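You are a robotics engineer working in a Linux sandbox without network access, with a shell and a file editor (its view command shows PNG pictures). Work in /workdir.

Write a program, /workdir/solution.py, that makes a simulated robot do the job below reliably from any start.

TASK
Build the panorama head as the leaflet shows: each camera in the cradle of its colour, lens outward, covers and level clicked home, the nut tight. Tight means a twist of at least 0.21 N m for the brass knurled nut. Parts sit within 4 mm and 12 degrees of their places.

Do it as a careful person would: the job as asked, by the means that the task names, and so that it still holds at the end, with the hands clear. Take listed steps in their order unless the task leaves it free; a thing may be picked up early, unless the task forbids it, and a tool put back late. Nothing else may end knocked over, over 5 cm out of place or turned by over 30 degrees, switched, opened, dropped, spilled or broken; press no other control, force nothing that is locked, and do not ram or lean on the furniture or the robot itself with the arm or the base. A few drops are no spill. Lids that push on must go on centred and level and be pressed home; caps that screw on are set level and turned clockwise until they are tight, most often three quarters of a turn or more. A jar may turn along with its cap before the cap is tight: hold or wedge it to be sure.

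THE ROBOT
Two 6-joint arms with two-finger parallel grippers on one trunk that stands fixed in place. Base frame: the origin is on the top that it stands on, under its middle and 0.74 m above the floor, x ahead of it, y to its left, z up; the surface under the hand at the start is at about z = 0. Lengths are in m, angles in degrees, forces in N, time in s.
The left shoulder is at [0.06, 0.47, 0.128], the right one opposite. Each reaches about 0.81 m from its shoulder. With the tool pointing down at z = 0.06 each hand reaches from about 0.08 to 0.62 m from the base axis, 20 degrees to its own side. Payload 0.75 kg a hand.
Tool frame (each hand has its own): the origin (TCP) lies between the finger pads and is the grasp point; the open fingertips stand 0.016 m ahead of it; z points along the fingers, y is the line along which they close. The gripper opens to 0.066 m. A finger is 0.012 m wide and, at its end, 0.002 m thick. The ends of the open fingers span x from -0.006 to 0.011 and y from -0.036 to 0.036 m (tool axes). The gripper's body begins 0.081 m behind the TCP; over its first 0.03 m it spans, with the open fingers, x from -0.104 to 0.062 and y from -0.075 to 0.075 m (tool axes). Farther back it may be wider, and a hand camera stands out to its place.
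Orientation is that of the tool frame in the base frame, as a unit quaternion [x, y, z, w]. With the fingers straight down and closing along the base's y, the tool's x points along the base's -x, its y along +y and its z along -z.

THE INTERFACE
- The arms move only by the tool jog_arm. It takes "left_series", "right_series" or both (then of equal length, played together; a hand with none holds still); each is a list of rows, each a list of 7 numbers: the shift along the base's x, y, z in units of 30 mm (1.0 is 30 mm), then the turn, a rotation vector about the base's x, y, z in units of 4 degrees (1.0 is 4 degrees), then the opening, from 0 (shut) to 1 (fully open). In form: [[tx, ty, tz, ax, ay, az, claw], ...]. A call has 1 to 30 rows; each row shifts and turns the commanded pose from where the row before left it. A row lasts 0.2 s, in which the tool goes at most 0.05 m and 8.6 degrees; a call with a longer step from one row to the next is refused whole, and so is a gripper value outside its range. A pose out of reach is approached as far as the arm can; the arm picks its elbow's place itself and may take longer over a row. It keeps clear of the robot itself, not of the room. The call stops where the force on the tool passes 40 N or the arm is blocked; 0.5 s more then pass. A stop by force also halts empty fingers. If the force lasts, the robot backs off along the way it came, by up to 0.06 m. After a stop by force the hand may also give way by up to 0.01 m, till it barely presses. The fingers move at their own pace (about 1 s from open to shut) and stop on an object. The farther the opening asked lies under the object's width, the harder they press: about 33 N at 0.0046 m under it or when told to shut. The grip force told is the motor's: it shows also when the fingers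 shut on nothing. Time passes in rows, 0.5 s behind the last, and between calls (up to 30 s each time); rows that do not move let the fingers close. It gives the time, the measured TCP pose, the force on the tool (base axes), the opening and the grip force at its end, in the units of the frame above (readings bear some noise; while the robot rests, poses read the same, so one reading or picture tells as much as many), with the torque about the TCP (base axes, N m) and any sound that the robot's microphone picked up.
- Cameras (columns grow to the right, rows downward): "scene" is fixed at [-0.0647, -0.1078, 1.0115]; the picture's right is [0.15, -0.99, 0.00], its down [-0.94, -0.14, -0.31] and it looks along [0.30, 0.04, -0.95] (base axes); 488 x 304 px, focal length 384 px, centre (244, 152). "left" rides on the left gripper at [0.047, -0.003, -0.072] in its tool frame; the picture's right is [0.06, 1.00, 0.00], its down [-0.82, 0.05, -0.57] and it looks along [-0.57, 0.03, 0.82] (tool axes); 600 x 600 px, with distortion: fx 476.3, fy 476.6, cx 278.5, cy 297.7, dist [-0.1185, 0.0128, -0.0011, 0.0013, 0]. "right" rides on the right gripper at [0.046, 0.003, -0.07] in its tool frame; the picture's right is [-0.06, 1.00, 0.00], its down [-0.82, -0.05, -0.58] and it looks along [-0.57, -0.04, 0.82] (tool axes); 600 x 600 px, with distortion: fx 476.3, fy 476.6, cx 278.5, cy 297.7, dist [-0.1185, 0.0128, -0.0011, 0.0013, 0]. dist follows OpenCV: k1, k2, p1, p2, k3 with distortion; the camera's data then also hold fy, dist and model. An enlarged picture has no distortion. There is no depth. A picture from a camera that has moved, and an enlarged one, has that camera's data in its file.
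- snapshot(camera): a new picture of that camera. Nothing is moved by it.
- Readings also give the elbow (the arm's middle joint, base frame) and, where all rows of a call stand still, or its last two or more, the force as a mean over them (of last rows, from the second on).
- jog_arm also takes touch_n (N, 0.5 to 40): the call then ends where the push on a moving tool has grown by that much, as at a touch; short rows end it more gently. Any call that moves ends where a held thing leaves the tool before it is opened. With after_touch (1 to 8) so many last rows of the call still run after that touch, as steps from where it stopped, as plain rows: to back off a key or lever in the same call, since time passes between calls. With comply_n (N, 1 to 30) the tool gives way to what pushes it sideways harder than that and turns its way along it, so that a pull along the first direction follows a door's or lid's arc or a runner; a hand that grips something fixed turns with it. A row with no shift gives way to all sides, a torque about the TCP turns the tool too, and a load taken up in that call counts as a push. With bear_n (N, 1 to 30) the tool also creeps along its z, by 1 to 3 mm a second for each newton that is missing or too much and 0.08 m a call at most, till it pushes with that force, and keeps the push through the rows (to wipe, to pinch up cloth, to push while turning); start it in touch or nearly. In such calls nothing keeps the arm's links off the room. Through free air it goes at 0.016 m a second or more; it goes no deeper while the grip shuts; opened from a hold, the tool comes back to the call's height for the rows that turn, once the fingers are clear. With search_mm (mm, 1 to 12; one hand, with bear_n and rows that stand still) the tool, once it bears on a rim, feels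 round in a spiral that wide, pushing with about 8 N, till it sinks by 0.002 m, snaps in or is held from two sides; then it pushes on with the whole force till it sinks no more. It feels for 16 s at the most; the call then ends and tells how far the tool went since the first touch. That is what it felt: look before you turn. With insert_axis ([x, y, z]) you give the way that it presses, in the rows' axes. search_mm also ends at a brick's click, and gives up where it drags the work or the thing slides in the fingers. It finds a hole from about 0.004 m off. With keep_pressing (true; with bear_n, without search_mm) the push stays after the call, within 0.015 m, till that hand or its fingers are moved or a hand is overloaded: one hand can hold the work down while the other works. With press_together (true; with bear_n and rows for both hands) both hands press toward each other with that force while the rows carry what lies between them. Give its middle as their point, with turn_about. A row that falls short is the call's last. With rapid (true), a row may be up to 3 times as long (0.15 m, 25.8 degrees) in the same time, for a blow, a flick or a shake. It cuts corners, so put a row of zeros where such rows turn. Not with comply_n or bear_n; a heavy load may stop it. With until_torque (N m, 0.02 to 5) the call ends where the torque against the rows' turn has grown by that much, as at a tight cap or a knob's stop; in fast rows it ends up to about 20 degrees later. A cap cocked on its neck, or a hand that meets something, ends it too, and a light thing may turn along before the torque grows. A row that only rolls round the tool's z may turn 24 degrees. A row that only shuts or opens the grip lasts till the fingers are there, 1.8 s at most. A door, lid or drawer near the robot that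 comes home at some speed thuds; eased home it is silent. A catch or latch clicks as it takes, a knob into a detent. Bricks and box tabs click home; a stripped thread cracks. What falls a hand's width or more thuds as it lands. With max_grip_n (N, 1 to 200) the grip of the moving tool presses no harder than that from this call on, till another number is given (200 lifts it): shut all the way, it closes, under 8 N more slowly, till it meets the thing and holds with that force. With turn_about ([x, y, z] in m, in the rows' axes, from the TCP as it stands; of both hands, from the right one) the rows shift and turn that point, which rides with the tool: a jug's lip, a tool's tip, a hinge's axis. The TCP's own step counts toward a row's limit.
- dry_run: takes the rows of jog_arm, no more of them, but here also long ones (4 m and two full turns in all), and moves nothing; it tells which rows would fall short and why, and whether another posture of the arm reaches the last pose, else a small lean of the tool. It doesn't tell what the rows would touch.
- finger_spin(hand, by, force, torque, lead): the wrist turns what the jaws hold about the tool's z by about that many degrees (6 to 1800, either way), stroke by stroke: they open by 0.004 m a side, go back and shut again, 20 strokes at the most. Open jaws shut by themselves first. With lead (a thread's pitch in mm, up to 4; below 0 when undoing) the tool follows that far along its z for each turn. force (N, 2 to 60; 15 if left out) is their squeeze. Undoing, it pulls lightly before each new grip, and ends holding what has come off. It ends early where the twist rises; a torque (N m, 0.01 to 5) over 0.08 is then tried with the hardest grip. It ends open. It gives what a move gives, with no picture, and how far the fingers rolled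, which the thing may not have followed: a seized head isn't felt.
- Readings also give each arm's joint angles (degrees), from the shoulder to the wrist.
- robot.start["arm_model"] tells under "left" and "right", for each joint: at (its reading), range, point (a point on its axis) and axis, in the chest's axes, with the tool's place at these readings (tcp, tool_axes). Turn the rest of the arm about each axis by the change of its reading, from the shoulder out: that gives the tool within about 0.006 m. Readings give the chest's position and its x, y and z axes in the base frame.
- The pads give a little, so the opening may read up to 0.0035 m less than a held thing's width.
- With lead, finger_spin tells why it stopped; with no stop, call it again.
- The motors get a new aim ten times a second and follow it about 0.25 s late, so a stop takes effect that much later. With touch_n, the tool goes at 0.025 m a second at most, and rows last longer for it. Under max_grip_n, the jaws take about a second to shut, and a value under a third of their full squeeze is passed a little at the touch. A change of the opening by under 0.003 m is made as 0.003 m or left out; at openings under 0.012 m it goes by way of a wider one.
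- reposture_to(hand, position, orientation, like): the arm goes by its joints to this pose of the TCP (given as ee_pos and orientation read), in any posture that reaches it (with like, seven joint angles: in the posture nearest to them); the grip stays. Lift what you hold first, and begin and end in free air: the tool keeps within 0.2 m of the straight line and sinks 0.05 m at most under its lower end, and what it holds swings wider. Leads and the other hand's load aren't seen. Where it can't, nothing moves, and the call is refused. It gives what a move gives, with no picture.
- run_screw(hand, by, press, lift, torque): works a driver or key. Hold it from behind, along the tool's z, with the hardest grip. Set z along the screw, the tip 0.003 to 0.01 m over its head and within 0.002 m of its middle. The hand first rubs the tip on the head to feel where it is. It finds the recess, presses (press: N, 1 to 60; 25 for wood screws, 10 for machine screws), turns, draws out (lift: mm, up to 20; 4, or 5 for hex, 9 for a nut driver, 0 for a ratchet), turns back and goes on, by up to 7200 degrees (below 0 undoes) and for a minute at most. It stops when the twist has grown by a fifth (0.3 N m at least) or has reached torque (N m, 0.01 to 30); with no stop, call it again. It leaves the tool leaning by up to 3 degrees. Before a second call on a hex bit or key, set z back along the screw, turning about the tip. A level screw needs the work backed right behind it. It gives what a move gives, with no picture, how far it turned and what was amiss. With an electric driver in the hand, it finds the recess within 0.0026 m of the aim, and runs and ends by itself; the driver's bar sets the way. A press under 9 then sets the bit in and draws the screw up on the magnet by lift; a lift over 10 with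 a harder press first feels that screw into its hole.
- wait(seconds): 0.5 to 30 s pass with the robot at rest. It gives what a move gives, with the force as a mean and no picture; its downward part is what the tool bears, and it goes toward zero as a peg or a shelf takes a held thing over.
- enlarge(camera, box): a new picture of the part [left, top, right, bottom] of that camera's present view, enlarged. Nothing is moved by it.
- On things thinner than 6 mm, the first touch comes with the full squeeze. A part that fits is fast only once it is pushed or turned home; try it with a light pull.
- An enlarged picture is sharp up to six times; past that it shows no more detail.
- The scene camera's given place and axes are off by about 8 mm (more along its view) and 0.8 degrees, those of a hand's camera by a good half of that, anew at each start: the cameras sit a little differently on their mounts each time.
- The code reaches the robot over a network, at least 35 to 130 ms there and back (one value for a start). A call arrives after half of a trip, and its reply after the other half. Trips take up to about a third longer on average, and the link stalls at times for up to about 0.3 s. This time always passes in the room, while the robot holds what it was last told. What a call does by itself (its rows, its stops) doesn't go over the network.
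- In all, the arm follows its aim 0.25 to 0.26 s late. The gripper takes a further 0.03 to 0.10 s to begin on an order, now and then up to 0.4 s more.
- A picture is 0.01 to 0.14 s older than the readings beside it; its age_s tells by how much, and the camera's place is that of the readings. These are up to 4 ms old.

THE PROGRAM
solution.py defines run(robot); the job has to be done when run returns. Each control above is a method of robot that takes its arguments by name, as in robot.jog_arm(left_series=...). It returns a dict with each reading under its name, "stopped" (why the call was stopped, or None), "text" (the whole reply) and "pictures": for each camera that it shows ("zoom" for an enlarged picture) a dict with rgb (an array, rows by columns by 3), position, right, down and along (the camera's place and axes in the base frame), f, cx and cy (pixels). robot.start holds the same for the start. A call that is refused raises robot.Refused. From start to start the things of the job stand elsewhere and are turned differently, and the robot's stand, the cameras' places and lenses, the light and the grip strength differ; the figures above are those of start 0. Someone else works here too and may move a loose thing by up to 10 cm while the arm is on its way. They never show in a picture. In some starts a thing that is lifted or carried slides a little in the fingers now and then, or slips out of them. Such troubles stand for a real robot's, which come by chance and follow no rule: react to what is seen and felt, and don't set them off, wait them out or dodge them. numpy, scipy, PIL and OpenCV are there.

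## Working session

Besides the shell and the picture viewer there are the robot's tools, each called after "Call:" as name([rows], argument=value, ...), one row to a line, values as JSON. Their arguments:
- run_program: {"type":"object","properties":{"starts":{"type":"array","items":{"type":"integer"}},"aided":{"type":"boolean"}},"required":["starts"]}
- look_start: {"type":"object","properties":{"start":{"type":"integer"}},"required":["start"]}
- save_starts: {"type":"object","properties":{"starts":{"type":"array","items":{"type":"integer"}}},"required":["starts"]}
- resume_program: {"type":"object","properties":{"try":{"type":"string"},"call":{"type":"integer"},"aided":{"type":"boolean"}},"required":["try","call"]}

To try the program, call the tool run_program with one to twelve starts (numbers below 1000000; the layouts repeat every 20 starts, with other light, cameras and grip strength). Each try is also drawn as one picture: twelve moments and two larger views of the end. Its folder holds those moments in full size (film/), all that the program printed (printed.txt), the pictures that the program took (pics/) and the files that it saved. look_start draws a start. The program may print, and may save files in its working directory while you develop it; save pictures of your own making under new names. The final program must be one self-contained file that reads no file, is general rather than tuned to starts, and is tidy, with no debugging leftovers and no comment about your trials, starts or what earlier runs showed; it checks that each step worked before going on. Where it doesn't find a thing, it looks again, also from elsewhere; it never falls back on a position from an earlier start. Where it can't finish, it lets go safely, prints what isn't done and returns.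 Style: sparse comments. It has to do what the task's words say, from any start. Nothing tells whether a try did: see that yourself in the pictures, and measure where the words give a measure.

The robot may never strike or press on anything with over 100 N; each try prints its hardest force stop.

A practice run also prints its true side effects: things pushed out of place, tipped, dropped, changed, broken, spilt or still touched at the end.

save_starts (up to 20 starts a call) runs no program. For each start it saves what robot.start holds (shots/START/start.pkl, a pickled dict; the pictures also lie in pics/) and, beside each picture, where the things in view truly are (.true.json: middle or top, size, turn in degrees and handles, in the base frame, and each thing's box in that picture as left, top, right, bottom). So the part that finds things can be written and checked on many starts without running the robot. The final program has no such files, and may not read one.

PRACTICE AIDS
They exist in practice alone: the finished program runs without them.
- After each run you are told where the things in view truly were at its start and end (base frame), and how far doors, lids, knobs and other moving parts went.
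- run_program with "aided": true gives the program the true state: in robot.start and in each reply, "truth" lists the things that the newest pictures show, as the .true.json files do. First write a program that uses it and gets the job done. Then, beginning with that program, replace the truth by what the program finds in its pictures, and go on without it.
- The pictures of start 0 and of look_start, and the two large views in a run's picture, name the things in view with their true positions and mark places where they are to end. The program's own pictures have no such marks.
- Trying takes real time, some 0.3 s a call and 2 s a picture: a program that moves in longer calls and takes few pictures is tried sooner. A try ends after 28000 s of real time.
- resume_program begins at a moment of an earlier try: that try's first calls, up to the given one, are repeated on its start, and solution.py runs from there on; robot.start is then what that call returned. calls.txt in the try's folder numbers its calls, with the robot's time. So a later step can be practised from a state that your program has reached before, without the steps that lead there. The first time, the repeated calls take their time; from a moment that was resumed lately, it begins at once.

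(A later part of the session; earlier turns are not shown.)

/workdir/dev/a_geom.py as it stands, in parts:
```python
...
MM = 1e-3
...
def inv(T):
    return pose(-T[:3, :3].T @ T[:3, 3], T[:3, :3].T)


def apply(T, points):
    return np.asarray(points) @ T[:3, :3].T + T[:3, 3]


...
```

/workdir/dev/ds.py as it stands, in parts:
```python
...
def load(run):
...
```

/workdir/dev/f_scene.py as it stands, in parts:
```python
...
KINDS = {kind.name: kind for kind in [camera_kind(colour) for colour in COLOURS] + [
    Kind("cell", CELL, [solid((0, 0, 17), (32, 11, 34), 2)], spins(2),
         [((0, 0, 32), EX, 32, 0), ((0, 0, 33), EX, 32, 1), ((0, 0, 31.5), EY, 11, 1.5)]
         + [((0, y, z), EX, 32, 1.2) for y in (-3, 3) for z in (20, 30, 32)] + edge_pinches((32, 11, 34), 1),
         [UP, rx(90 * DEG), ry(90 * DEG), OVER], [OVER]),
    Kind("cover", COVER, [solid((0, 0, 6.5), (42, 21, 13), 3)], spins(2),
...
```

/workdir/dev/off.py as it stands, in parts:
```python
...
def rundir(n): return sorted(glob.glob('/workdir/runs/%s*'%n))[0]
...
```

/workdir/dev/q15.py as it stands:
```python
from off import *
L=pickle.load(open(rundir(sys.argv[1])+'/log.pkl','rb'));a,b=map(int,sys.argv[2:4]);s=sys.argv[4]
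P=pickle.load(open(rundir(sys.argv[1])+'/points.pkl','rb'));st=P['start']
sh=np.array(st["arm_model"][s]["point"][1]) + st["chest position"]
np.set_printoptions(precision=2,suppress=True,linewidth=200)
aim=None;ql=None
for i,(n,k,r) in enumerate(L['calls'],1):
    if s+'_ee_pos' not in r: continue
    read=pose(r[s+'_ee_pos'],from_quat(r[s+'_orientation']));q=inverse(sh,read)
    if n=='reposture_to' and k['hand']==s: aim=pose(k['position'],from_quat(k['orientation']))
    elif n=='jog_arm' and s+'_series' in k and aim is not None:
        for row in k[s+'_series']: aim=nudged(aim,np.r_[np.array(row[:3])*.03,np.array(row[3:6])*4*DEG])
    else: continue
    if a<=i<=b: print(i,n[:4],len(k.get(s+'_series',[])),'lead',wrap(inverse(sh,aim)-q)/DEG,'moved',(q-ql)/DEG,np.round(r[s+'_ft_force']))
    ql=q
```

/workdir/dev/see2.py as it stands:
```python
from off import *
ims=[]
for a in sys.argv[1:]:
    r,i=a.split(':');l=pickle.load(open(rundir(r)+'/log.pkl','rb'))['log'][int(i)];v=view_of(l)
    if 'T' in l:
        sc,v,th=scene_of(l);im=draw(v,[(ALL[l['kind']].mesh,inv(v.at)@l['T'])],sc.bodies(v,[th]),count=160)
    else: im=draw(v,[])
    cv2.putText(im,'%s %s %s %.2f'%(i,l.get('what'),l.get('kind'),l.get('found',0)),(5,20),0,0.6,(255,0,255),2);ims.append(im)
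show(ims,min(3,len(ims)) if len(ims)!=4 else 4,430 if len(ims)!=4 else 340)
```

```bash
cd /workdir/dev && w(){ awk -v a=$2 -v b=$3 '$1>=a && $1<=b' ../runs/$1/notes.txt | grep -v "approach\|settled\|twins\|shows" | cut -c1-125; }; w 037_start128 328 353; echo ...; w 037_start128 458 560 | grep -v "down\|head #\|entered"; echo 124; w 037_start124 176 192; python see2.py 037_start128:80 037_start128:83 037_start128:85 037_start128:96
```

```text
 328 after #74 red camera found 0.83/0 [ 0.  -0.1  0.2 -0.2 -0.1  1.2]
 328 STEP the blue camera's cell 1 t=614 cpu=51
 328 PLAN the blue camera's cell left 2.06 True False 0.74 32.0mm
 330 inspect #75 cell found 0.91/0 [-1.1 -0.6  0.   0.1 -0.4 -0. ]
 335 grip 31.2mm 32.0mm
 339 in hand #76 cell found 0.93/194 [-0.7 -1.3  0.5  0.1  0.2  0. ]
 339 head #77 head found 0.87/116 [-0.  -0.1 -0.2 -0.  -0.   0.1]
 339 base #78 blue camera found 0.72/98 [-0.6 -0.5  0.   0.  -0.  -0.3]
 341 in hand #79 cell found 0.98/192 [-0.1  0.   0.   0.   0.2 -0.1]
 341 head #80 head found 0.92/73 [ 0.   0.2 -0.2 -0.   0.  -0.1]
 341 base #81 blue camera found 0.87/68 [-0. -0.  0. -0.  0.  0.]
 347 aimed 0.44 38.3mm [ 0.6 -1.1 38.3 -1.  -0.8  0. ]
 348 entered 18.4mm [-1.1 -0.1 18.4  0.5  0.2 -0.1] [-1.7  4.1  0.1]
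 351 down 3.7mm [ 1.3 -2.2  3.7 -0.4 -0.2  0.1] [ 5.5 -8.5  3.3]
 353 in hand #82 cell found 0.92/142 [-0.1 -0.3  0.  -0.5  0.1 -0. ]
 353 borne 7 3.5mm [ 0.8 -1.5  3.5 -0.8 -0.1  0.1] [-2.5  5.6  7.1] False
...
 458 in hand #117 cell found 0.90/138 [-3.4 -4.9  3.7 -5.9  4.8  0.1]
 458 borne 7 4.1mm [-3.9 -3.9  4.1 -5.9  4.8  0.4] [ 1.1 -3.2  9.2] False
 458 TROUBLE Setback('it does not go in')
 458 STEP the blue camera's cell 6 t=846 cpu=57
 462 in hand #118 cell found 0.95/191 [ 3.4  4.8 -3.5  6.  -4.9 -0.1]
 464 in hand #119 cell found 0.94/191 [ 0.2  0.  -0.2 -0.1 -0.2  0. ]
 464 base #121 blue camera found 0.78/99 [-0.6  0.5  0.  -0.  -0.1 -0.2]
 466 in hand #122 cell found 0.96/189 [-0.1  0.  -0.1  0.   0.3 -0. ]
 466 base #124 blue camera found 0.86/71 [ 0.  0. -0. -0. -0.  0.]
 470 aimed 0.88 34.4mm [ 0.8 -1.3 34.4 -0.9  0.1  0.3]
 475 in hand #125 cell found 0.93/137 [-0.  -0.3  0.1 -0.4  0.  -0. ]
 475 borne 7 1.1mm [-0.7 -0.2  1.1 -0.5  0.   0. ] [-2.   3.1  7.6] False
 479 after #126 cell found 0.90/0 [-0.5 -0.1  0.1  0.5 -0.6 -0.4]
 479 STEP the green camera's cell 1 t=873 cpu=57
 479 PLAN the green camera's cell left 1.37 True False 1.92 32.0mm
 482 inspect #127 cell found 0.74/0 [-0.1  0.5 -0.5  1.5  0.4 -0.7]
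 486 grip 31.2mm 32.0mm
 489 in hand #128 cell found 0.85/162 [-1.2  1.5 -0.1 -0.2  0.2  0. ]
 489 base #130 green camera found 0.87/125 [-0.7 -0.3  0.   0.1 -0.1 -0.6]
 491 in hand #131 cell found 0.92/162 [-0.1  0.   0.1 -0.1  0.1  0. ]
 491 base #133 green camera found 0.77/88 [-0.   0.1  0.   0.1  0.   0. ]
 499 aimed 3.00 31.0mm [-0.2 -2.  31.  -1.2 -0.  -0.1]
 504 in hand #134 cell found 0.86/163 [ 0.2  0.1  0.3  0.1 -0.4  0. ]
 504 borne 7 25.0mm [ 1.8 -7.1 25.  -1.1 -0.5  0.4] [-4.2  6.2  8.1] False
 508 in hand #135 cell found 0.86/113 [  2.   -5.4   5.  -11.2  -4.    0.6]
 508 borne 8 24.1mm [  3.7 -10.8  24.1 -12.3  -4.3   0.6] [-4.4  6.2  8. ] False
 508 TROUBLE Setback('it does not go in')
 508 STEP the green camera's cell 2 t=925 cpu=59
 512 in hand #136 cell found 0.85/113 [ 0.1 -0.   0.1 -0.1 -0.1  0. ]
 512 TROUBLE Setback('it cannot be fitted as it is held')
 512 STEP the green camera's cell 3 t=930 cpu=59
 515 in hand #137 cell found 0.84/114 [-0.  0.  0.  0. -0.  0.]
 515 TROUBLE Setback('it cannot be fitted as it is held')
 515 STEP the green camera's cell 4 t=934 cpu=59
 518 in hand #138 cell found 0.83/114 [-0.  0. -0. -0.  0. -0.]
 520 in hand #139 cell found 0.90/117 [-1.5  2.3 -2.4  3.   2.6 -0.3]
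 525 STEP the green camera's cell 5 t=951 cpu=59
 525 PLAN the green camera's cell left 1.34 True False 0.0mm 32.0mm
 527 inspect #140 cell found 0.94/0 [ 0.2 -1.7 -0.3 -0.3  0.  -0. ]
 533 grip 31.2mm 32.0mm
 536 in hand #141 cell found 0.93/177 [-0.9  1.5  0.1  0.  -0.3  0.2]
 536 base #143 green camera found 0.29/117 [ 0.2 -0.6  0.   0.1  0.   0.3]
 538 in hand #144 cell found 0.92/182 [-0.  -0.  -0.   0.   0.1  0. ]
 538 base #146 green camera found 0.14/97 [ 0.8 -0.7  0.   0.1  0.1  0.7]
 546 aimed 2.15 34.6mm [ 0.  -1.8 34.6 -0.3  0.4  0. ]
 550 in hand #147 cell found 0.88/144 [-0.2  0.2 -0.1  0.4  0.5 -0.1]
 550 borne 7 1.1mm [ 0.7 -1.   1.1  0.9  1.2  0. ] [-4.4  5.4  9.5] False
 554 after #148 cell found 0.91/0 [ 0.3  0.4  0.2 -0.3  0.2  0.7]
 554 STEP the red camera's cell 1 t=991 cpu=60
 554 PLAN the red camera's cell left 3.13 True False 7.50 32.0mm
 556 inspect #149 cell found 0.96/0 [-0.  -1.6 -0.3 -0.4  0.2  0.2]
124
 177 in hand #51 level found 0.98/186 [ 0.   0.  -0.   0.1  0.  -0. ]
 177 head #52 head found 0.88/179 [-0.1  0.1  0.2  0.  -0.  -0. ]
 179 aimed 0.75 14.1mm [ 0.5 -1.9 14.1 -1.1 -0.1 -0.1]
 180 entered 5.3mm [ 0.5  0.7  5.3  0.2  0.2 -0.1] [-2.9  4.4  4.2]
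 181 down 0.8mm [-0.7 -0.1  0.8  0.1 -0.  -0.1] [-0.3  1.  11.5]
 183 in hand #53 level found 0.99/186 [ 0.4 -1.  -0.5 -1.6 -0.5 -0. ]
 183 borne 7 0.2mm [ 1.  -1.4  0.2 -1.5 -0.7 -0.1] [-1.   0.8 12.1] False
 185 centred [-0.2 -0.5  0.4 -1.4 -0.5 -0.1] [-2.   0.   0.2]
 186 pushed 12 [ 0.  -1.  15.2] False 14.0mm
 187 pushed 16 [ 0.9 -3.7 17.5] False 13.8mm
 188 pushed 20 [ 0.6 -2.2 18.1] False 13.2mm
 189 pushed 24 [ 1.2 -3.4 18.9] False 12.7mm
```

View /workdir/dev/pics/a.png

```text
The path /workdir/dev/pics/a.png does not exist. Please provide a valid path.
```

```bash
cd /workdir/dev && cat see2.py | head -30; awk '$1>=189 && $1<=203' ../runs/037_start124/notes.txt | cut -c1-110
```

```text
from off import *
ims=[]
for a in sys.argv[1:]:
    r,i=a.split(':');l=pickle.load(open(rundir(r)+'/log.pkl','rb'))['log'][int(i)];v=view_of(l)
    if 'T' in l:
        sc,v,th=scene_of(l);im=draw(v,[(ALL[l['kind']].mesh,inv(v.at)@l['T'])],sc.bodies(v,[th]),count=160)
    else: im=draw(v,[])
    cv2.putText(im,'%s %s %s %.2f'%(i,l.get('what'),l.get('kind'),l.get('found',0)),(5,20),0,0.6,(255,0,255),2);ims.append(im)
show(ims,min(3,len(ims)) if len(ims)!=4 else 4,430 if len(ims)!=4 else 340)
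 189 pushed 24 [ 1.2 -3.4 18.9] False 12.7mm
 196 pushed 16 [ 1.  -0.8 19.4] False 37.9mm
 197   ~ heard: snap None
 197 pushed 20 [ 1.  -2.5 19.6] True 37.7mm
 201 twins level lead 4.18 6.79/0.97 0.80/0.95
 201 after #54 level found 0.97/0 [ 0.2  0.1 -0.1 -0.1  0.  -0. ]
 201 STEP the blue camera 1 t=425 cpu=61
 201 PLAN the blue camera left 0.77 True False 7.53 58.0mm
```

View /workdir/pics/a.png

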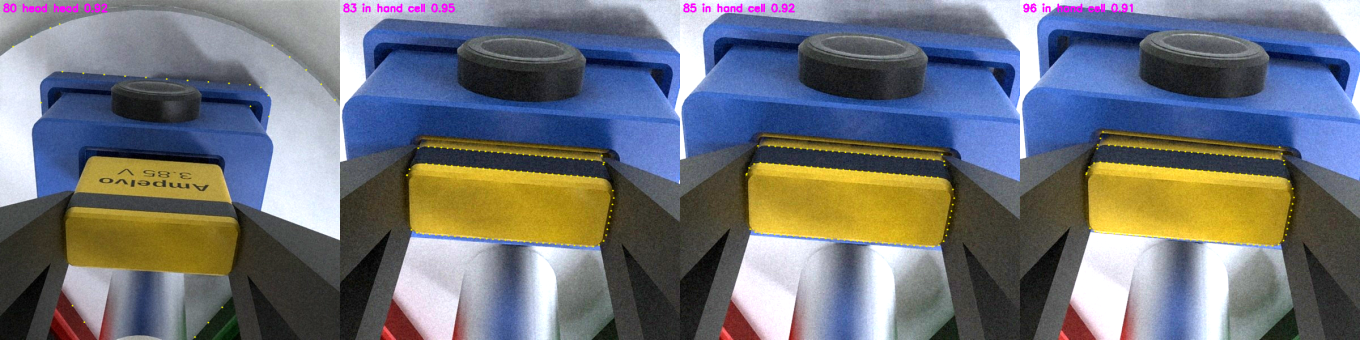

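```bash
cd /workdir/dev && cat h_plan.py; cat > _q.py <<'E'
from off import *
L=pickle.load(open(rundir('037_start128')+'/log.pkl','rb'))['log']
for i in (75,76,83,85,96,125,147):
    l=L[i];T=l['T'];tips=[apply(inv(T)@l['tool'],[x,s*l['opening']/2,.0158])/MM for s in(-1,1) for x in(-.003,.009)];print(i,np.array(tips)[:,2])
print(KINDS['cell'].mesh.centre, KINDS['cell'].mesh.radius)
E
python _q.py; grep -n '"cell"' c_shapes.py f_scene.py
```

```text
# ---------------------------------------------------------------- planning

CRUISE = 0.13
HOVER = 12 * MM


def posture_cost(q):
    """How far joint angles are from comfortable ones; infinite outside their range."""
    d = np.degrees(q)
    elbow_out = -norm(UPPER_ARM) * np.sin(q[..., 1] + 11 * DEG) * np.abs(np.sin(q[..., 0]))
    cost = ((np.maximum(48 - d[..., 2], 0) / 12) ** 2 + (np.maximum(d[..., 4] - 106, 0) / 8) ** 2
            + (np.maximum(40 - d[..., 4], 0) / 12) ** 2 + (d[..., 3] / 90) ** 2 + (d[..., 5] / 165) ** 6
            + (np.maximum(d[..., 2] - 139, 0) / 6) ** 2 + (np.maximum(elbow_out - 0.06, 0) / 0.025) ** 2)
    return np.where(((q > JOINT_LOW) & (q < JOINT_HIGH)).all(-1), cost, np.inf)


def raised(arm, q, points, height):
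    """The joint angles that bring the points of the tool above a height: by the shoulder as far as that
    keeps the elbow clear of a wall behind it, then by the elbow."""
    q, limit = q.copy(), min(q[1], -24 * DEG)
    for _ in range(12):
        heights = apply(arm.model.tool(q), points)[:, 2]
        if heights.min() > height - 1 * MM:
            break
        slopes = arm.jacobian(q, points[heights.argmin()])[2]
        way = np.eye(6)[1] if q[1] > limit else np.array([0, 0, 1, 0, -math.cos(q[3]) * (q[4] < 100 * DEG), 0])
        q -= way * min((height - heights.min()) / max(-slopes @ way, 0.1), 15 * DEG)
        q[1] = max(q[1], limit)
    return q


def joint_path(a, b, pace):
    """Eased steps between joint angles, in which the tool goes about that far at most."""
    length = np.abs((b - a) * [0.5, 0.5, 0.4, 0.3, 0.3, 0.2]).max()
    return list(a + np.outer(eased(int(1.3 * length / pace) + 3), b - a)) if length > 0.05 * MM else []


def past_trunk(arm, first, last, points):
    """Postures that lead the hand round the trunk: straight, or with the waist turning after or before the rest."""
    def room(way):
        angles = np.vstack([np.linspace(a, b, 9) for a, b in itertools.pairwise(way)])
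        return min(0.1, *(np.hypot(*apply(arm.model.tool(q), points)[:, :2].T).min() for q in angles))
    return max([first, last], [first, np.r_[first[0], last[1:]], last], [first, np.r_[last[0], first[1:]], last], key=room)


class Stances:
    """The cost of each grasp of a thing at one pose, for one arm. Collisions are checked on demand.

    With entry, the thing is set down from that far above; without, it is picked up."""

    def __init__(self, arm, thing, T, obstacles, entry=None, symmetry=None, grasps=None, upright=25 * DEG):
        self.arm, self.thing, self.obstacles, self.entry = arm, thing, obstacles, entry
        self.least = 1 * MM if grasps is None else -3 * MM
        kind = thing.kind
        self.poses = np.array([T @ pose(R=R) for R in symmetry or kind.symmetry])
        self.widths = kind.widths if grasps is None else np.full(len(grasps), arm.opening + 1.5 * MM)
        self.tools = self.poses[:, None] @ (kind.grasps if grasps is None else grasps)
        lean = np.arccos(np.clip(-self.tools[..., 2, 2], -1, 1))
        self.cost = np.where(lean < 64 * DEG, (lean / upright) ** 2 + (self.tools[..., 2, 1] / 0.3) ** 2, np.inf)
        some = np.isfinite(self.cost)
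        angles = [arm.model.rough_joints(T) for T in self.course(self.tools[some])]
        self.cost[some] += np.max([posture_cost(q) for q in angles], 0)
        self.cost[some] += np.where(np.ptp(angles, axis=0)[:, 5] < math.pi, 0, np.inf)
        self.openings = {}

    def course(self, tool):
        """The tool at the thing, and at the ends of its straight ways in and out."""
        above, back = tool.copy(), tool.copy()
        if self.entry is not None:
            above[..., 2, 3] += self.entry + 4 * MM
            return [tool, above]
        above[..., 2, 3] += 20 * MM
        back[..., :3, 3] -= tool[..., :3, 2] * 40 * MM
        return [tool, above, back]

    def checked(self, grasp):
        """Whether the best way to take that grasp has been checked before; if not, it is now."""
        index = (int(self.cost[:, grasp].argmin()), grasp)
        if index in self.openings:
            return True
        self.openings[index], penalty = self.check(index)
        self.cost[index] += penalty
        return False

    def check(self, index):
        arm, (tool, *ends), width = self.arm, self.course(self.tools[index]), self.widths[index[1]]
        angles = [arm.solve(T) for T in [tool] + ends]
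        if any(q is None for q in angles):
            return width, np.inf
        shut = hand_points(width, body=False)
        room = self.obstacles.clearance(apply(tool, shut[0]), shut[1])
        own = Obstacles(self.thing.solids(self.poses[index[0]]))
        beside = np.argsort(own.distances(apply(tool, PAD)[None])[:, 0])[1:]
        room = own.distances(apply(tool, shut[0]), beside).min(initial=room)
        way = [tool] + [nudged(tool, gap(tool, end) * t) for end in ends for t in (0.25, 0.6, 1)]
        for q in angles[1:]:
            high = raised(arm, q, shut[0][::12], CRUISE)
            way += [arm.model.tool(q + (high - q) * t) for t in (0.3, 0.65, 1)]
        best = (width, np.inf)
        for spare, extra in ((14 * MM, 0), (8 * MM, 0.5)) if self.entry is None else ((8 * MM, 0),):
            opening = min(OPENING, width + spare)
            points, padding = hand_points(opening)
            least = room
            for T in way:
                if least > self.least:
                    least = min(least, self.obstacles.clearance(apply(T, points), padding))
            penalty = extra + (max(4.5 * MM - least, 0) / (2 * MM)) ** 2 if least > self.least else np.inf
            if penalty < best[1]:
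                best = (opening, penalty)
            if penalty < 0.5:
                break
        eye = (ends[-1] @ arm.model.mount)[:3, 3]
        sight = np.linspace(eye, apply(tool, PAD), 12)[:8]
        return best[0], best[1] + (max(25 * MM - self.obstacles.clearance(sight), 0) / (12 * MM)) ** 2

    def choice(self, grasp):
        """The thing's pose, the tool's pose and the opening for the best way to take a grasp."""
        index = (int(self.cost[:, grasp].argmin()), grasp)
        return self.poses[index[0]], self.tools[index], self.openings[index]


def best_grasp(stances, costs=0.0, limit=np.inf):
    """The grasp that suits all stances best, and its cost."""
    while True:
        total = costs + sum(s.cost.min(0) for s in stances)
        grasp = int(total.argmin())
        if not total[grasp] < limit:
            return None, np.inf
        if all(s.checked(grasp) for s in stances):
            return grasp, float(total[grasp])


@dataclass
class Leg:
    """One carry: an arm, its stances for picking, a grasp, and whether it ends at the goal or at a stopover."""
    cost: float
    arm: Arm = None
    pick: Stances = None
    grasp: int = None
    direct: bool = False
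    stopover: np.ndarray = None


def free_spots(obstacles, kind):
    """Up to three clear places on the table, near where both arms reach."""
    spots = plan_grid((0.14, 0.45), (-0.39, 0.4), 6 * MM, 0.03).reshape(-1, 3)
    spots = spots[obstacles.distances(spots).min(0) > kind.mesh.radius + 22 * MM, :2]
    chosen = []
    for xy in sorted(spots, key=lambda xy: norm((xy - [0.2, 0]) * [1, 1.5])):
        if len(chosen) < 3 and all(norm(xy - other) > 0.07 for other in chosen):
            chosen.append(xy)
    return chosen


def plan_carry(scene, thing, step, shunned):
    """The first leg of the best way to bring a thing to its seat: at once, by way of an upright stopover or,
    failing these, with any grasp that helps to right it."""
    kind, arms, obstacles = thing.kind, scene.arms, scene.obstacles([thing])
    picks = [Stances(arm, thing, thing.T, obstacles, upright=35 * DEG) for arm in arms]
    for pick, (arm, tool) in itertools.product(picks, shunned):
        if arm is pick.arm and norm(tool[:3, 3] - thing.middle) < 0.05:
            pick.cost += 3 * ((pick.tools[..., :3, :3] * tool[:3, :3]).sum((-1, -2)) > 2.8)
    places = [Stances(arm, thing, step.goal_for(arm), obstacles, step.entry, upright=step.upright) for arm in arms]
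    best, firm = Leg(np.inf), np.where(kind.costs < SPARE, kind.costs, np.inf)
    for pick, place in zip(picks, places):
        grasp, cost = best_grasp([pick, place], firm, best.cost)
        if grasp is not None:
            best = Leg(cost, pick.arm, pick, grasp, True)
    detour = 5.0
    if best.cost < detour + 2:
        return best
    for xy, heading in itertools.product(free_spots(obstacles, kind), spins(1 if kind.round else 12)):
        stop = kind.resting(xy, heading)
        second = min(best_grasp([Stances(place.arm, thing, stop, obstacles, upright=35 * DEG), place], firm, best.cost - detour)[1]
                     for place in places)
        for pick in picks if second + detour < best.cost else ():
            down = Stances(pick.arm, thing, stop, obstacles, 5 * MM, upright=35 * DEG)
            grasp, first = best_grasp([pick, down], kind.costs, best.cost - detour - second)
            if grasp is not None:
                best = Leg(first + second + detour, pick.arm, pick, grasp, False, stop)
    for pick in () if best.arm else picks:
        grasp, cost = best_grasp([pick], kind.costs + 30 + np.arccos(-kind.grasps[:, 2, 2].clip(-1, 1)) / (8 * DEG), best.cost)
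        if grasp is not None:
            best = Leg(cost, pick.arm, pick, grasp)
    return best


def plan_landing(scene, thing, goal, entry, upright):
    """The cost and the best of the equal poses in which a thing, as it is held, can reach a goal."""
    options = Stances(thing.parent, thing, goal, scene.obstacles(), entry, grasps=inv(thing.local)[None], upright=upright)
    grasp, cost = best_grasp([options])
    return cost, None if grasp is None else options.choice(0)[0]


def plan_stop(scene, thing):
    """Where a held thing can be let go: as nearly upright as the hand can bring it, and steady if that can be."""
    kind = thing.kind
    turns = [(0, heading @ rest) for rest in kind.rests for heading in spins(12)]
    turns += [(4, pointing(heading * DEG, lean * DEG) @ thing.local[:3, :3])
              for heading in range(0, 360, 30) for lean in range(-60, 61, 10)]
    points, padding = hand_points(thing.parent.opening + 9 * MM)
    options = []
    for xy, (unsteady, R) in itertools.product(free_spots(scene.obstacles(), kind), turns):
        stop = kind.resting(xy, R)
        drop = max(0.0, 1 * MM - (apply(stop @ inv(thing.local), points)[:, 2] - padding).min())
        options.append((unsteady + tilt_of(stop) / (8 * DEG) + drop / (3 * MM), shifted(stop, drop * EZ)))
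    best = (np.inf, None)
    for extra, stop in sorted(options, key=lambda option: option[0]):
        if extra < best[0]:
            cost, stop = plan_landing(scene, thing, stop, 5 * MM, 35 * DEG)
            best = min(best, (cost + extra, stop), key=lambda option: option[0])
    return best[1]
75 [65.2 65.2 64.3 64.3]
76 [23.2 23.3 22.9 23. ]
83 [23.2 23.2 23.  23. ]
85 [23.2 23.2 23.1 23. ]
96 [23.3 23.2 23.1 23.1]
125 [26.  25.9 25.5 25.5]
147 [26.1 26.2 25.9 26. ]
[0. 0. 0.] 0.023270152556440188
f_scene.py:79:    Kind("cell", CELL, [solid((0, 0, 17), (32, 11, 34), 2)], spins(2),
```

```bash
cd /workdir/dev && python see2.py 037_start128:133 037_start128:135 037_start128:143 037_start128:146; python q15.py 037_start128 490 503 left
```

```text
490 jog_ 10 lead [-0.3  -1.19  1.22  0.39 -0.58  0.03] moved [-0.35  7.43  0.16  0.61 -0.33  0.02] [ 0. -2.  2.]
492 jog_ 2 lead [-0.34 -1.4   1.21  0.48 -0.22  0.07] moved [ 0.04  0.21  0.01 -0.09  0.6   0.41] [ 1. -2.  1.]
493 jog_ 2 lead [-0.29 -1.38  1.12  0.37 -0.65 -0.27] moved [-0.05 -0.02  0.09  0.11 -0.03 -0.07] [-2.  3. -0.]
494 jog_ 2 lead [-0.32 -1.45  1.16  0.48 -0.95 -0.49] moved [ 0.03  0.07 -0.04 -0.11 -0.07  0.05] [-2.  3.  0.]
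495 jog_ 2 lead [-0.31 -1.5   1.01  0.41 -0.55 -0.05] moved [-0.01  0.05  0.15  0.07 -0.67 -0.44] [0. 1. 0.]
496 jog_ 3 lead [-0.29 -3.15  0.73  0.34 -0.23 -0.02] moved [-0.01 -0.04  0.27  0.07  0.53 -0.02] [ 3. -4. -1.]
497 jog_ 3 lead [-0.3  -3.57  0.74  0.26 -0.86 -0.08] moved [ 0.   -0.3  -0.02  0.09  0.1   0.06] [ 2. -2. -2.]
498 jog_ 2 lead [-0.31 -3.43  0.73 -0.04 -0.88 -0.07] moved [ 0.02 -0.14  0.01 -0.22 -0.57 -0.01] [ 2. -3. -1.]
499 jog_ 2 lead [-0.3  -3.43  0.82  0.21 -0.77  0.04] moved [-0.02 -0.   -0.09 -0.24 -0.25  0.35] [ 0.  1. -2.]
500 jog_ 8 lead [-0.31 -0.46  1.11  0.27 -0.66  0.01] moved [ 0.01  0.86 -0.29 -0.06 -0.11  0.02] [-4.  6.  7.]
501 jog_ 8 lead [-0.26  0.01  1.04  0.23 -0.48  0.07] moved [-0.05 -0.01  0.07  0.04 -0.17 -0.06] [-4.  6. 10.]
502 jog_ 5 lead [-0.17 -0.41  1.58  0.7  -0.79  0.02] moved [-0.13  0.17 -0.29  0.18 -0.31 -0.58] [ 0. -2. 16.]
503 jog_ 5 lead [ 0.02 -0.24  0.75 -0.06 -0.32  0.03] moved [-0.02  0.2  -0.35  0.07  0.29 -0.03] [-4.  6.  9.]
```

View /workdir/pics/a.png

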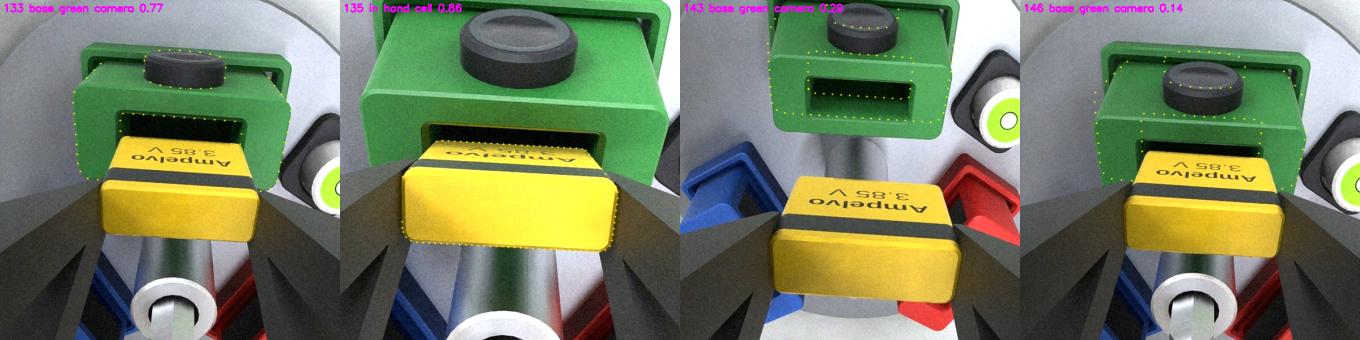

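```bash
cd /workdir/dev && cat > q19.py <<'E'
import glob,re,numpy as np,collections
R=[]
for f in sorted(glob.glob('/workdir/runs/03[4-9]*/notes.txt')+glob.glob('/workdir/runs/04*/notes.txt')):
    cur=None;last=0
    for l in open(f):
        w=l.split()
        if len(w)<2 or not w[0].isdigit(): continue
        if w[1]=='STEP': step=l.split(' t=')[0].split()[-2]
        if w[1] in('head','base'): last=int(w[0])
        if w[1]=='aimed': cur=[step,float(w[2].replace('mm',''))*(1e-3 if 'mm' in w[2] else 1),int(w[0])-last,None,f.split('/')[-2],w[0]];R.append(cur)
        if w[1]=='TROUBLE' and cur and cur[3] is None: cur[3]=l.split("Setback")[-1][2:25]
        if w[1]=='after' and cur and cur[3] is None: cur[3]='ok'
        if w[1]=='STEP' and cur and cur[3] is None: cur[3]='ok'
print(len(R),collections.Counter(r[2] for r in R))
for lo,hi in((0,1),(1,1.5),(1.5,2),(2,3),(3,99)):
    S=[r for r in R if lo<=r[1]<hi];print(lo,hi,len(S),collections.Counter((r[0],r[3]) for r in S if r[3]!='ok'))
E
python q19.py
```

```text
481 Counter({8: 136, 2: 70, 3: 56, 4: 45, 5: 44, 1: 43, 0: 33, 7: 29, 6: 25})
0 1 359 Counter({('cover', "it does not go in')\n"): 4, ('cell', "it does not go in')\n"): 4, ('nut', 'it does not take the th'): 1, ('level', "it does not go in')\n"): 1})
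1 1.5 38 Counter({('cover', 'the left arm was stoppe'): 1})
1.5 2 25 Counter({('cover', "a pose is out of reach'"): 1})
2 3 34 Counter()
3 99 25 Counter({('cover', 'the right arm was stopp'): 1, ('cover', "it does not go in')\n"): 1, ('cell', "it does not go in')\n"): 1})
```

```bash
cd /workdir/dev && w(){ awk -v a=$2 -v b=$3 '$1>=a && $1<=b' ../runs/$1/notes.txt | grep -v "approach\|settled\|twins\|shows" | cut -c1-125; }; echo 122; w 037_start122 445 490; echo 125; w 037_start125 146 185; echo 120;  w 037_start120 60 150 | head -40
```

```text
122
 446 after #122 cover found 0.98/0 [-1.3  0.1  0.3  0.3 -0.5  0.8]
 446 STEP the clamp 1 t=813 cpu=56
 446 PLAN the clamp right 1.09 True False 7.66 30.0mm
 448 inspect #123 clamp found 0.85/0 [-0.5 -0.4 -0.2 -0.2  0.6 -0.1]
 455 grip 28.4mm 30.0mm
 459 in hand #124 clamp found 0.45/95 [-0.4 -0.3  0.7  1.   0.1 -0.1]
 459 TROUBLE Setback('it is not seen in the fingers')
 459 STEP the clamp 2 t=838 cpu=57
 462 in hand #125 clamp found 0.46/95 [-0.4 -0.3  0.6  1.   0.1 -0.1]
 464 in hand #126 clamp found 0.46/95 [-0.4 -0.3  0.7  1.   0.2 -0. ]
 464 TROUBLE Setback('it is not seen in the fingers')
 464 STEP the clamp 3 t=844 cpu=58
 467 in hand #127 clamp found 0.45/95 [-0.4 -0.3  0.7  1.1  0.2 -0. ]
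 469 in hand #128 clamp found 0.46/95 [-0.4 -0.3  0.6  0.8 -0.  -0.1]
 469 TROUBLE Setback('it is not seen in the fingers')
 469 STEP the clamp 4 t=851 cpu=60
 472 in hand #129 clamp found 0.51/96 [-0.3 -0.2  0.5  0.9 -0.2 -0.2]
 474 in hand #130 clamp found 0.78/97 [-0.1  0.1 -0.3  0.1  0.6  0.2]
 476 set down [ 0.4  1.4  0.2  0.3 -0.3  0.1] [-0.1  1.5 11.4]
 478 STEP the clamp 5 t=867 cpu=61
 478 PLAN the clamp left 0.80 True False 0.0mm 30.0mm
 481 inspect #131 clamp found 0.73/0 [ 1.3 -0.7 -0.4 -2.9 -1.9 -0.3]
 489 grip 28.4mm 30.0mm
125
 147 inspect #40 blue camera found 0.87/0 [ 0.9 -0.5 -0.5  0.4 -1.2 -0.4]
 150 grip 25.7mm 26.0mm
 155 in hand #41 blue camera found 0.93/148 [ 0.4  0.2  0.1 -0.2 -0.5  0.3]
 155 head #42 head found 0.94/81 [ 0.3  0.6 -0.6  0.1  0.3 -0.5]
 157 in hand #43 blue camera found 0.92/148 [ 0.   0.1 -0.   0.2  0.  -0. ]
 157 TROUBLE Setback('its seat is not in view')
 157 STEP the blue camera 2 t=336 cpu=35
 160 in hand #44 blue camera found 0.93/149 [ 0.1 -0.1 -0.  -0.2 -0.2  0. ]
 162 in hand #45 blue camera found 0.92/148 [ 0.   0.1  0.   0.1  0.1 -0. ]
 162 head #46 head found 0.97/77 [ 0.2  0.3 -0.2  0.   0.2  0.1]
 164 in hand #47 blue camera found 0.89/148 [ 0.  0.  0.  0. -0. -0.]
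 164 TROUBLE Setback('its seat is not in view')
 164 STEP the blue camera 3 t=345 cpu=35
 167 in hand #48 blue camera found 0.91/149 [ 0.  -0.  -0.  -0.  -0.1  0. ]
 169 in hand #49 blue camera found 0.91/148 [-0.   0.   0.   0.1  0.1 -0. ]
 169 head #50 head found 0.94/77 [-0.1  0.1  0.1 -0.   0.1  0. ]
 171 in hand #51 blue camera found 0.89/148 [ 0. -0. -0. -0. -0. -0.]
 171 head #52 head found 1.00/43 [-0.3 -0.8  0.2 -0.  -0.  -0.2]
 179 aimed 0.76 22.6mm [ 0.2 -1.4 22.6 -1.6  0.1  0.2]
 180 entered 15.3mm [-0.3 -1.  15.3 -1.2  0.5  0.1] [ 0.9 -2.7  1.4]
 181 entered 10.9mm [-0.5  0.5 10.9 -0.6  0.5  0. ] [-1.9  7.7  0.1]
 183 down 0.3mm [ 0.9  0.3  0.3 -0.2 -0.2  0.1] [0.5 1.2 3.3]
 185 in hand #53 blue camera found 0.93/149 [ 0.3  0.   0.3  0.1 -0.7  0.1]
 185 borne 7 0.3mm [ 0.3  0.4  0.3 -0.  -1.   0. ] [ 2.3 -7.7 13.2] False
120
  67 stock 26 0.60 #0..25
  67 candidate blue camera 0.80 [407.3 257.7  26.1] 0.83
  67 candidate green camera 0.81 [249.7 181.7  26.8] 90.5mm
  67 candidate red camera 0.78 [230.5 252.9  26.5] 1.27
  67 candidate clamp 0.84 [ 389.1 -274.8   12.6] 1.24
  67 candidate cell 0.93 [421.7  53.4   5.7] 88.89
  67 candidate cell 0.22 [420.5  53.4   8.2] 90.69
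  67 candidate cell 0.78 [436.5 125.6  21. ] 0.81
  67 candidate cell -0.16 [ 329.1 -394.6    5.5] 90.00
  67 candidate cell 0.64 [363.8 134.2  18.3] 2.80
  67 candidate cell -0.13 [ 329.  -397.     5.5] 90.00
  67 candidate cell 0.77 [362.6 134.4  21. ] 0.50
  67 candidate nut 0.81 [ 328.3 -405.4    7.6] 0.91
  67 candidate cover 0.98 [ 134.8 -240.7    6. ] 2.15
  67 candidate cover 0.97 [ 204.9 -206.3   10.1] 2.98
  67 candidate cover 0.94 [ 190.9 -273.1    9.8] 1.52
  67 candidate level 0.82 [ 258.4 -272.8   15.2] 0.24
  67 candidate tube -0.83 [523.3  -2.4  29. ] 35.4mm
  67 candidate tube -0.11 [  93.  -382.7   14. ] 90.00
  67 candidate tube -0.43 [ 522.6 -242.6   27.7] 1.14
  67 candidate tube 44.6mm [ 144.5 -419.5   14. ] 90.00
  67 candidate tube 0.19 [108.4 385.2  14. ] 90.04
  67 candidate tube 0.29 [143.2 443.3  12.7] 90.98
  67 candidate tube 0.15 [ 79.7 339.   29. ] 0.0mm
  67 candidate tube -30.4mm [  17.2 -391.5   14. ] 90.00
  67 candidate tube -0.18 [ 514.8 -233.1   29.8] 1.51
  67 candidate tube -0.29 [502.2  -7.4  29. ] 76.4mm
  67 candidate tube -0.25 [504.8 -42.2  29. ] 5.2mm
  67 candidate tube -0.28 [ 521.5 -242.8   27.3] 2.26
  67 candidate tube -97.1mm [ 509. -230.   29.] 0.0mm
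  67 candidate tube -0.52 [499.4   7.1  14. ] 90.00
  67 candidate tube -0.21 [503.5 -45.5  29.1] 57.3mm
  67 candidate tube -0.22 [ 521.3 -241.6   27. ] 1.64
  67 stock taken True tube
  67 STEP the spacer tube 1 t=160 cpu=45
  95 stock 12 0.47 #26..37
  95 candidate tube 0.33 [ 525.  -359.6   30.8] 146.76
  95 candidate tube -66.9mm [  84.8 -380.6   14. ] 90.00
  95 candidate tube 80.7mm [ 517.8 -356.1   29. ] 0.0mm
  95 candidate tube -9.0mm [  26.7 -390.    14. ] 90.00
```

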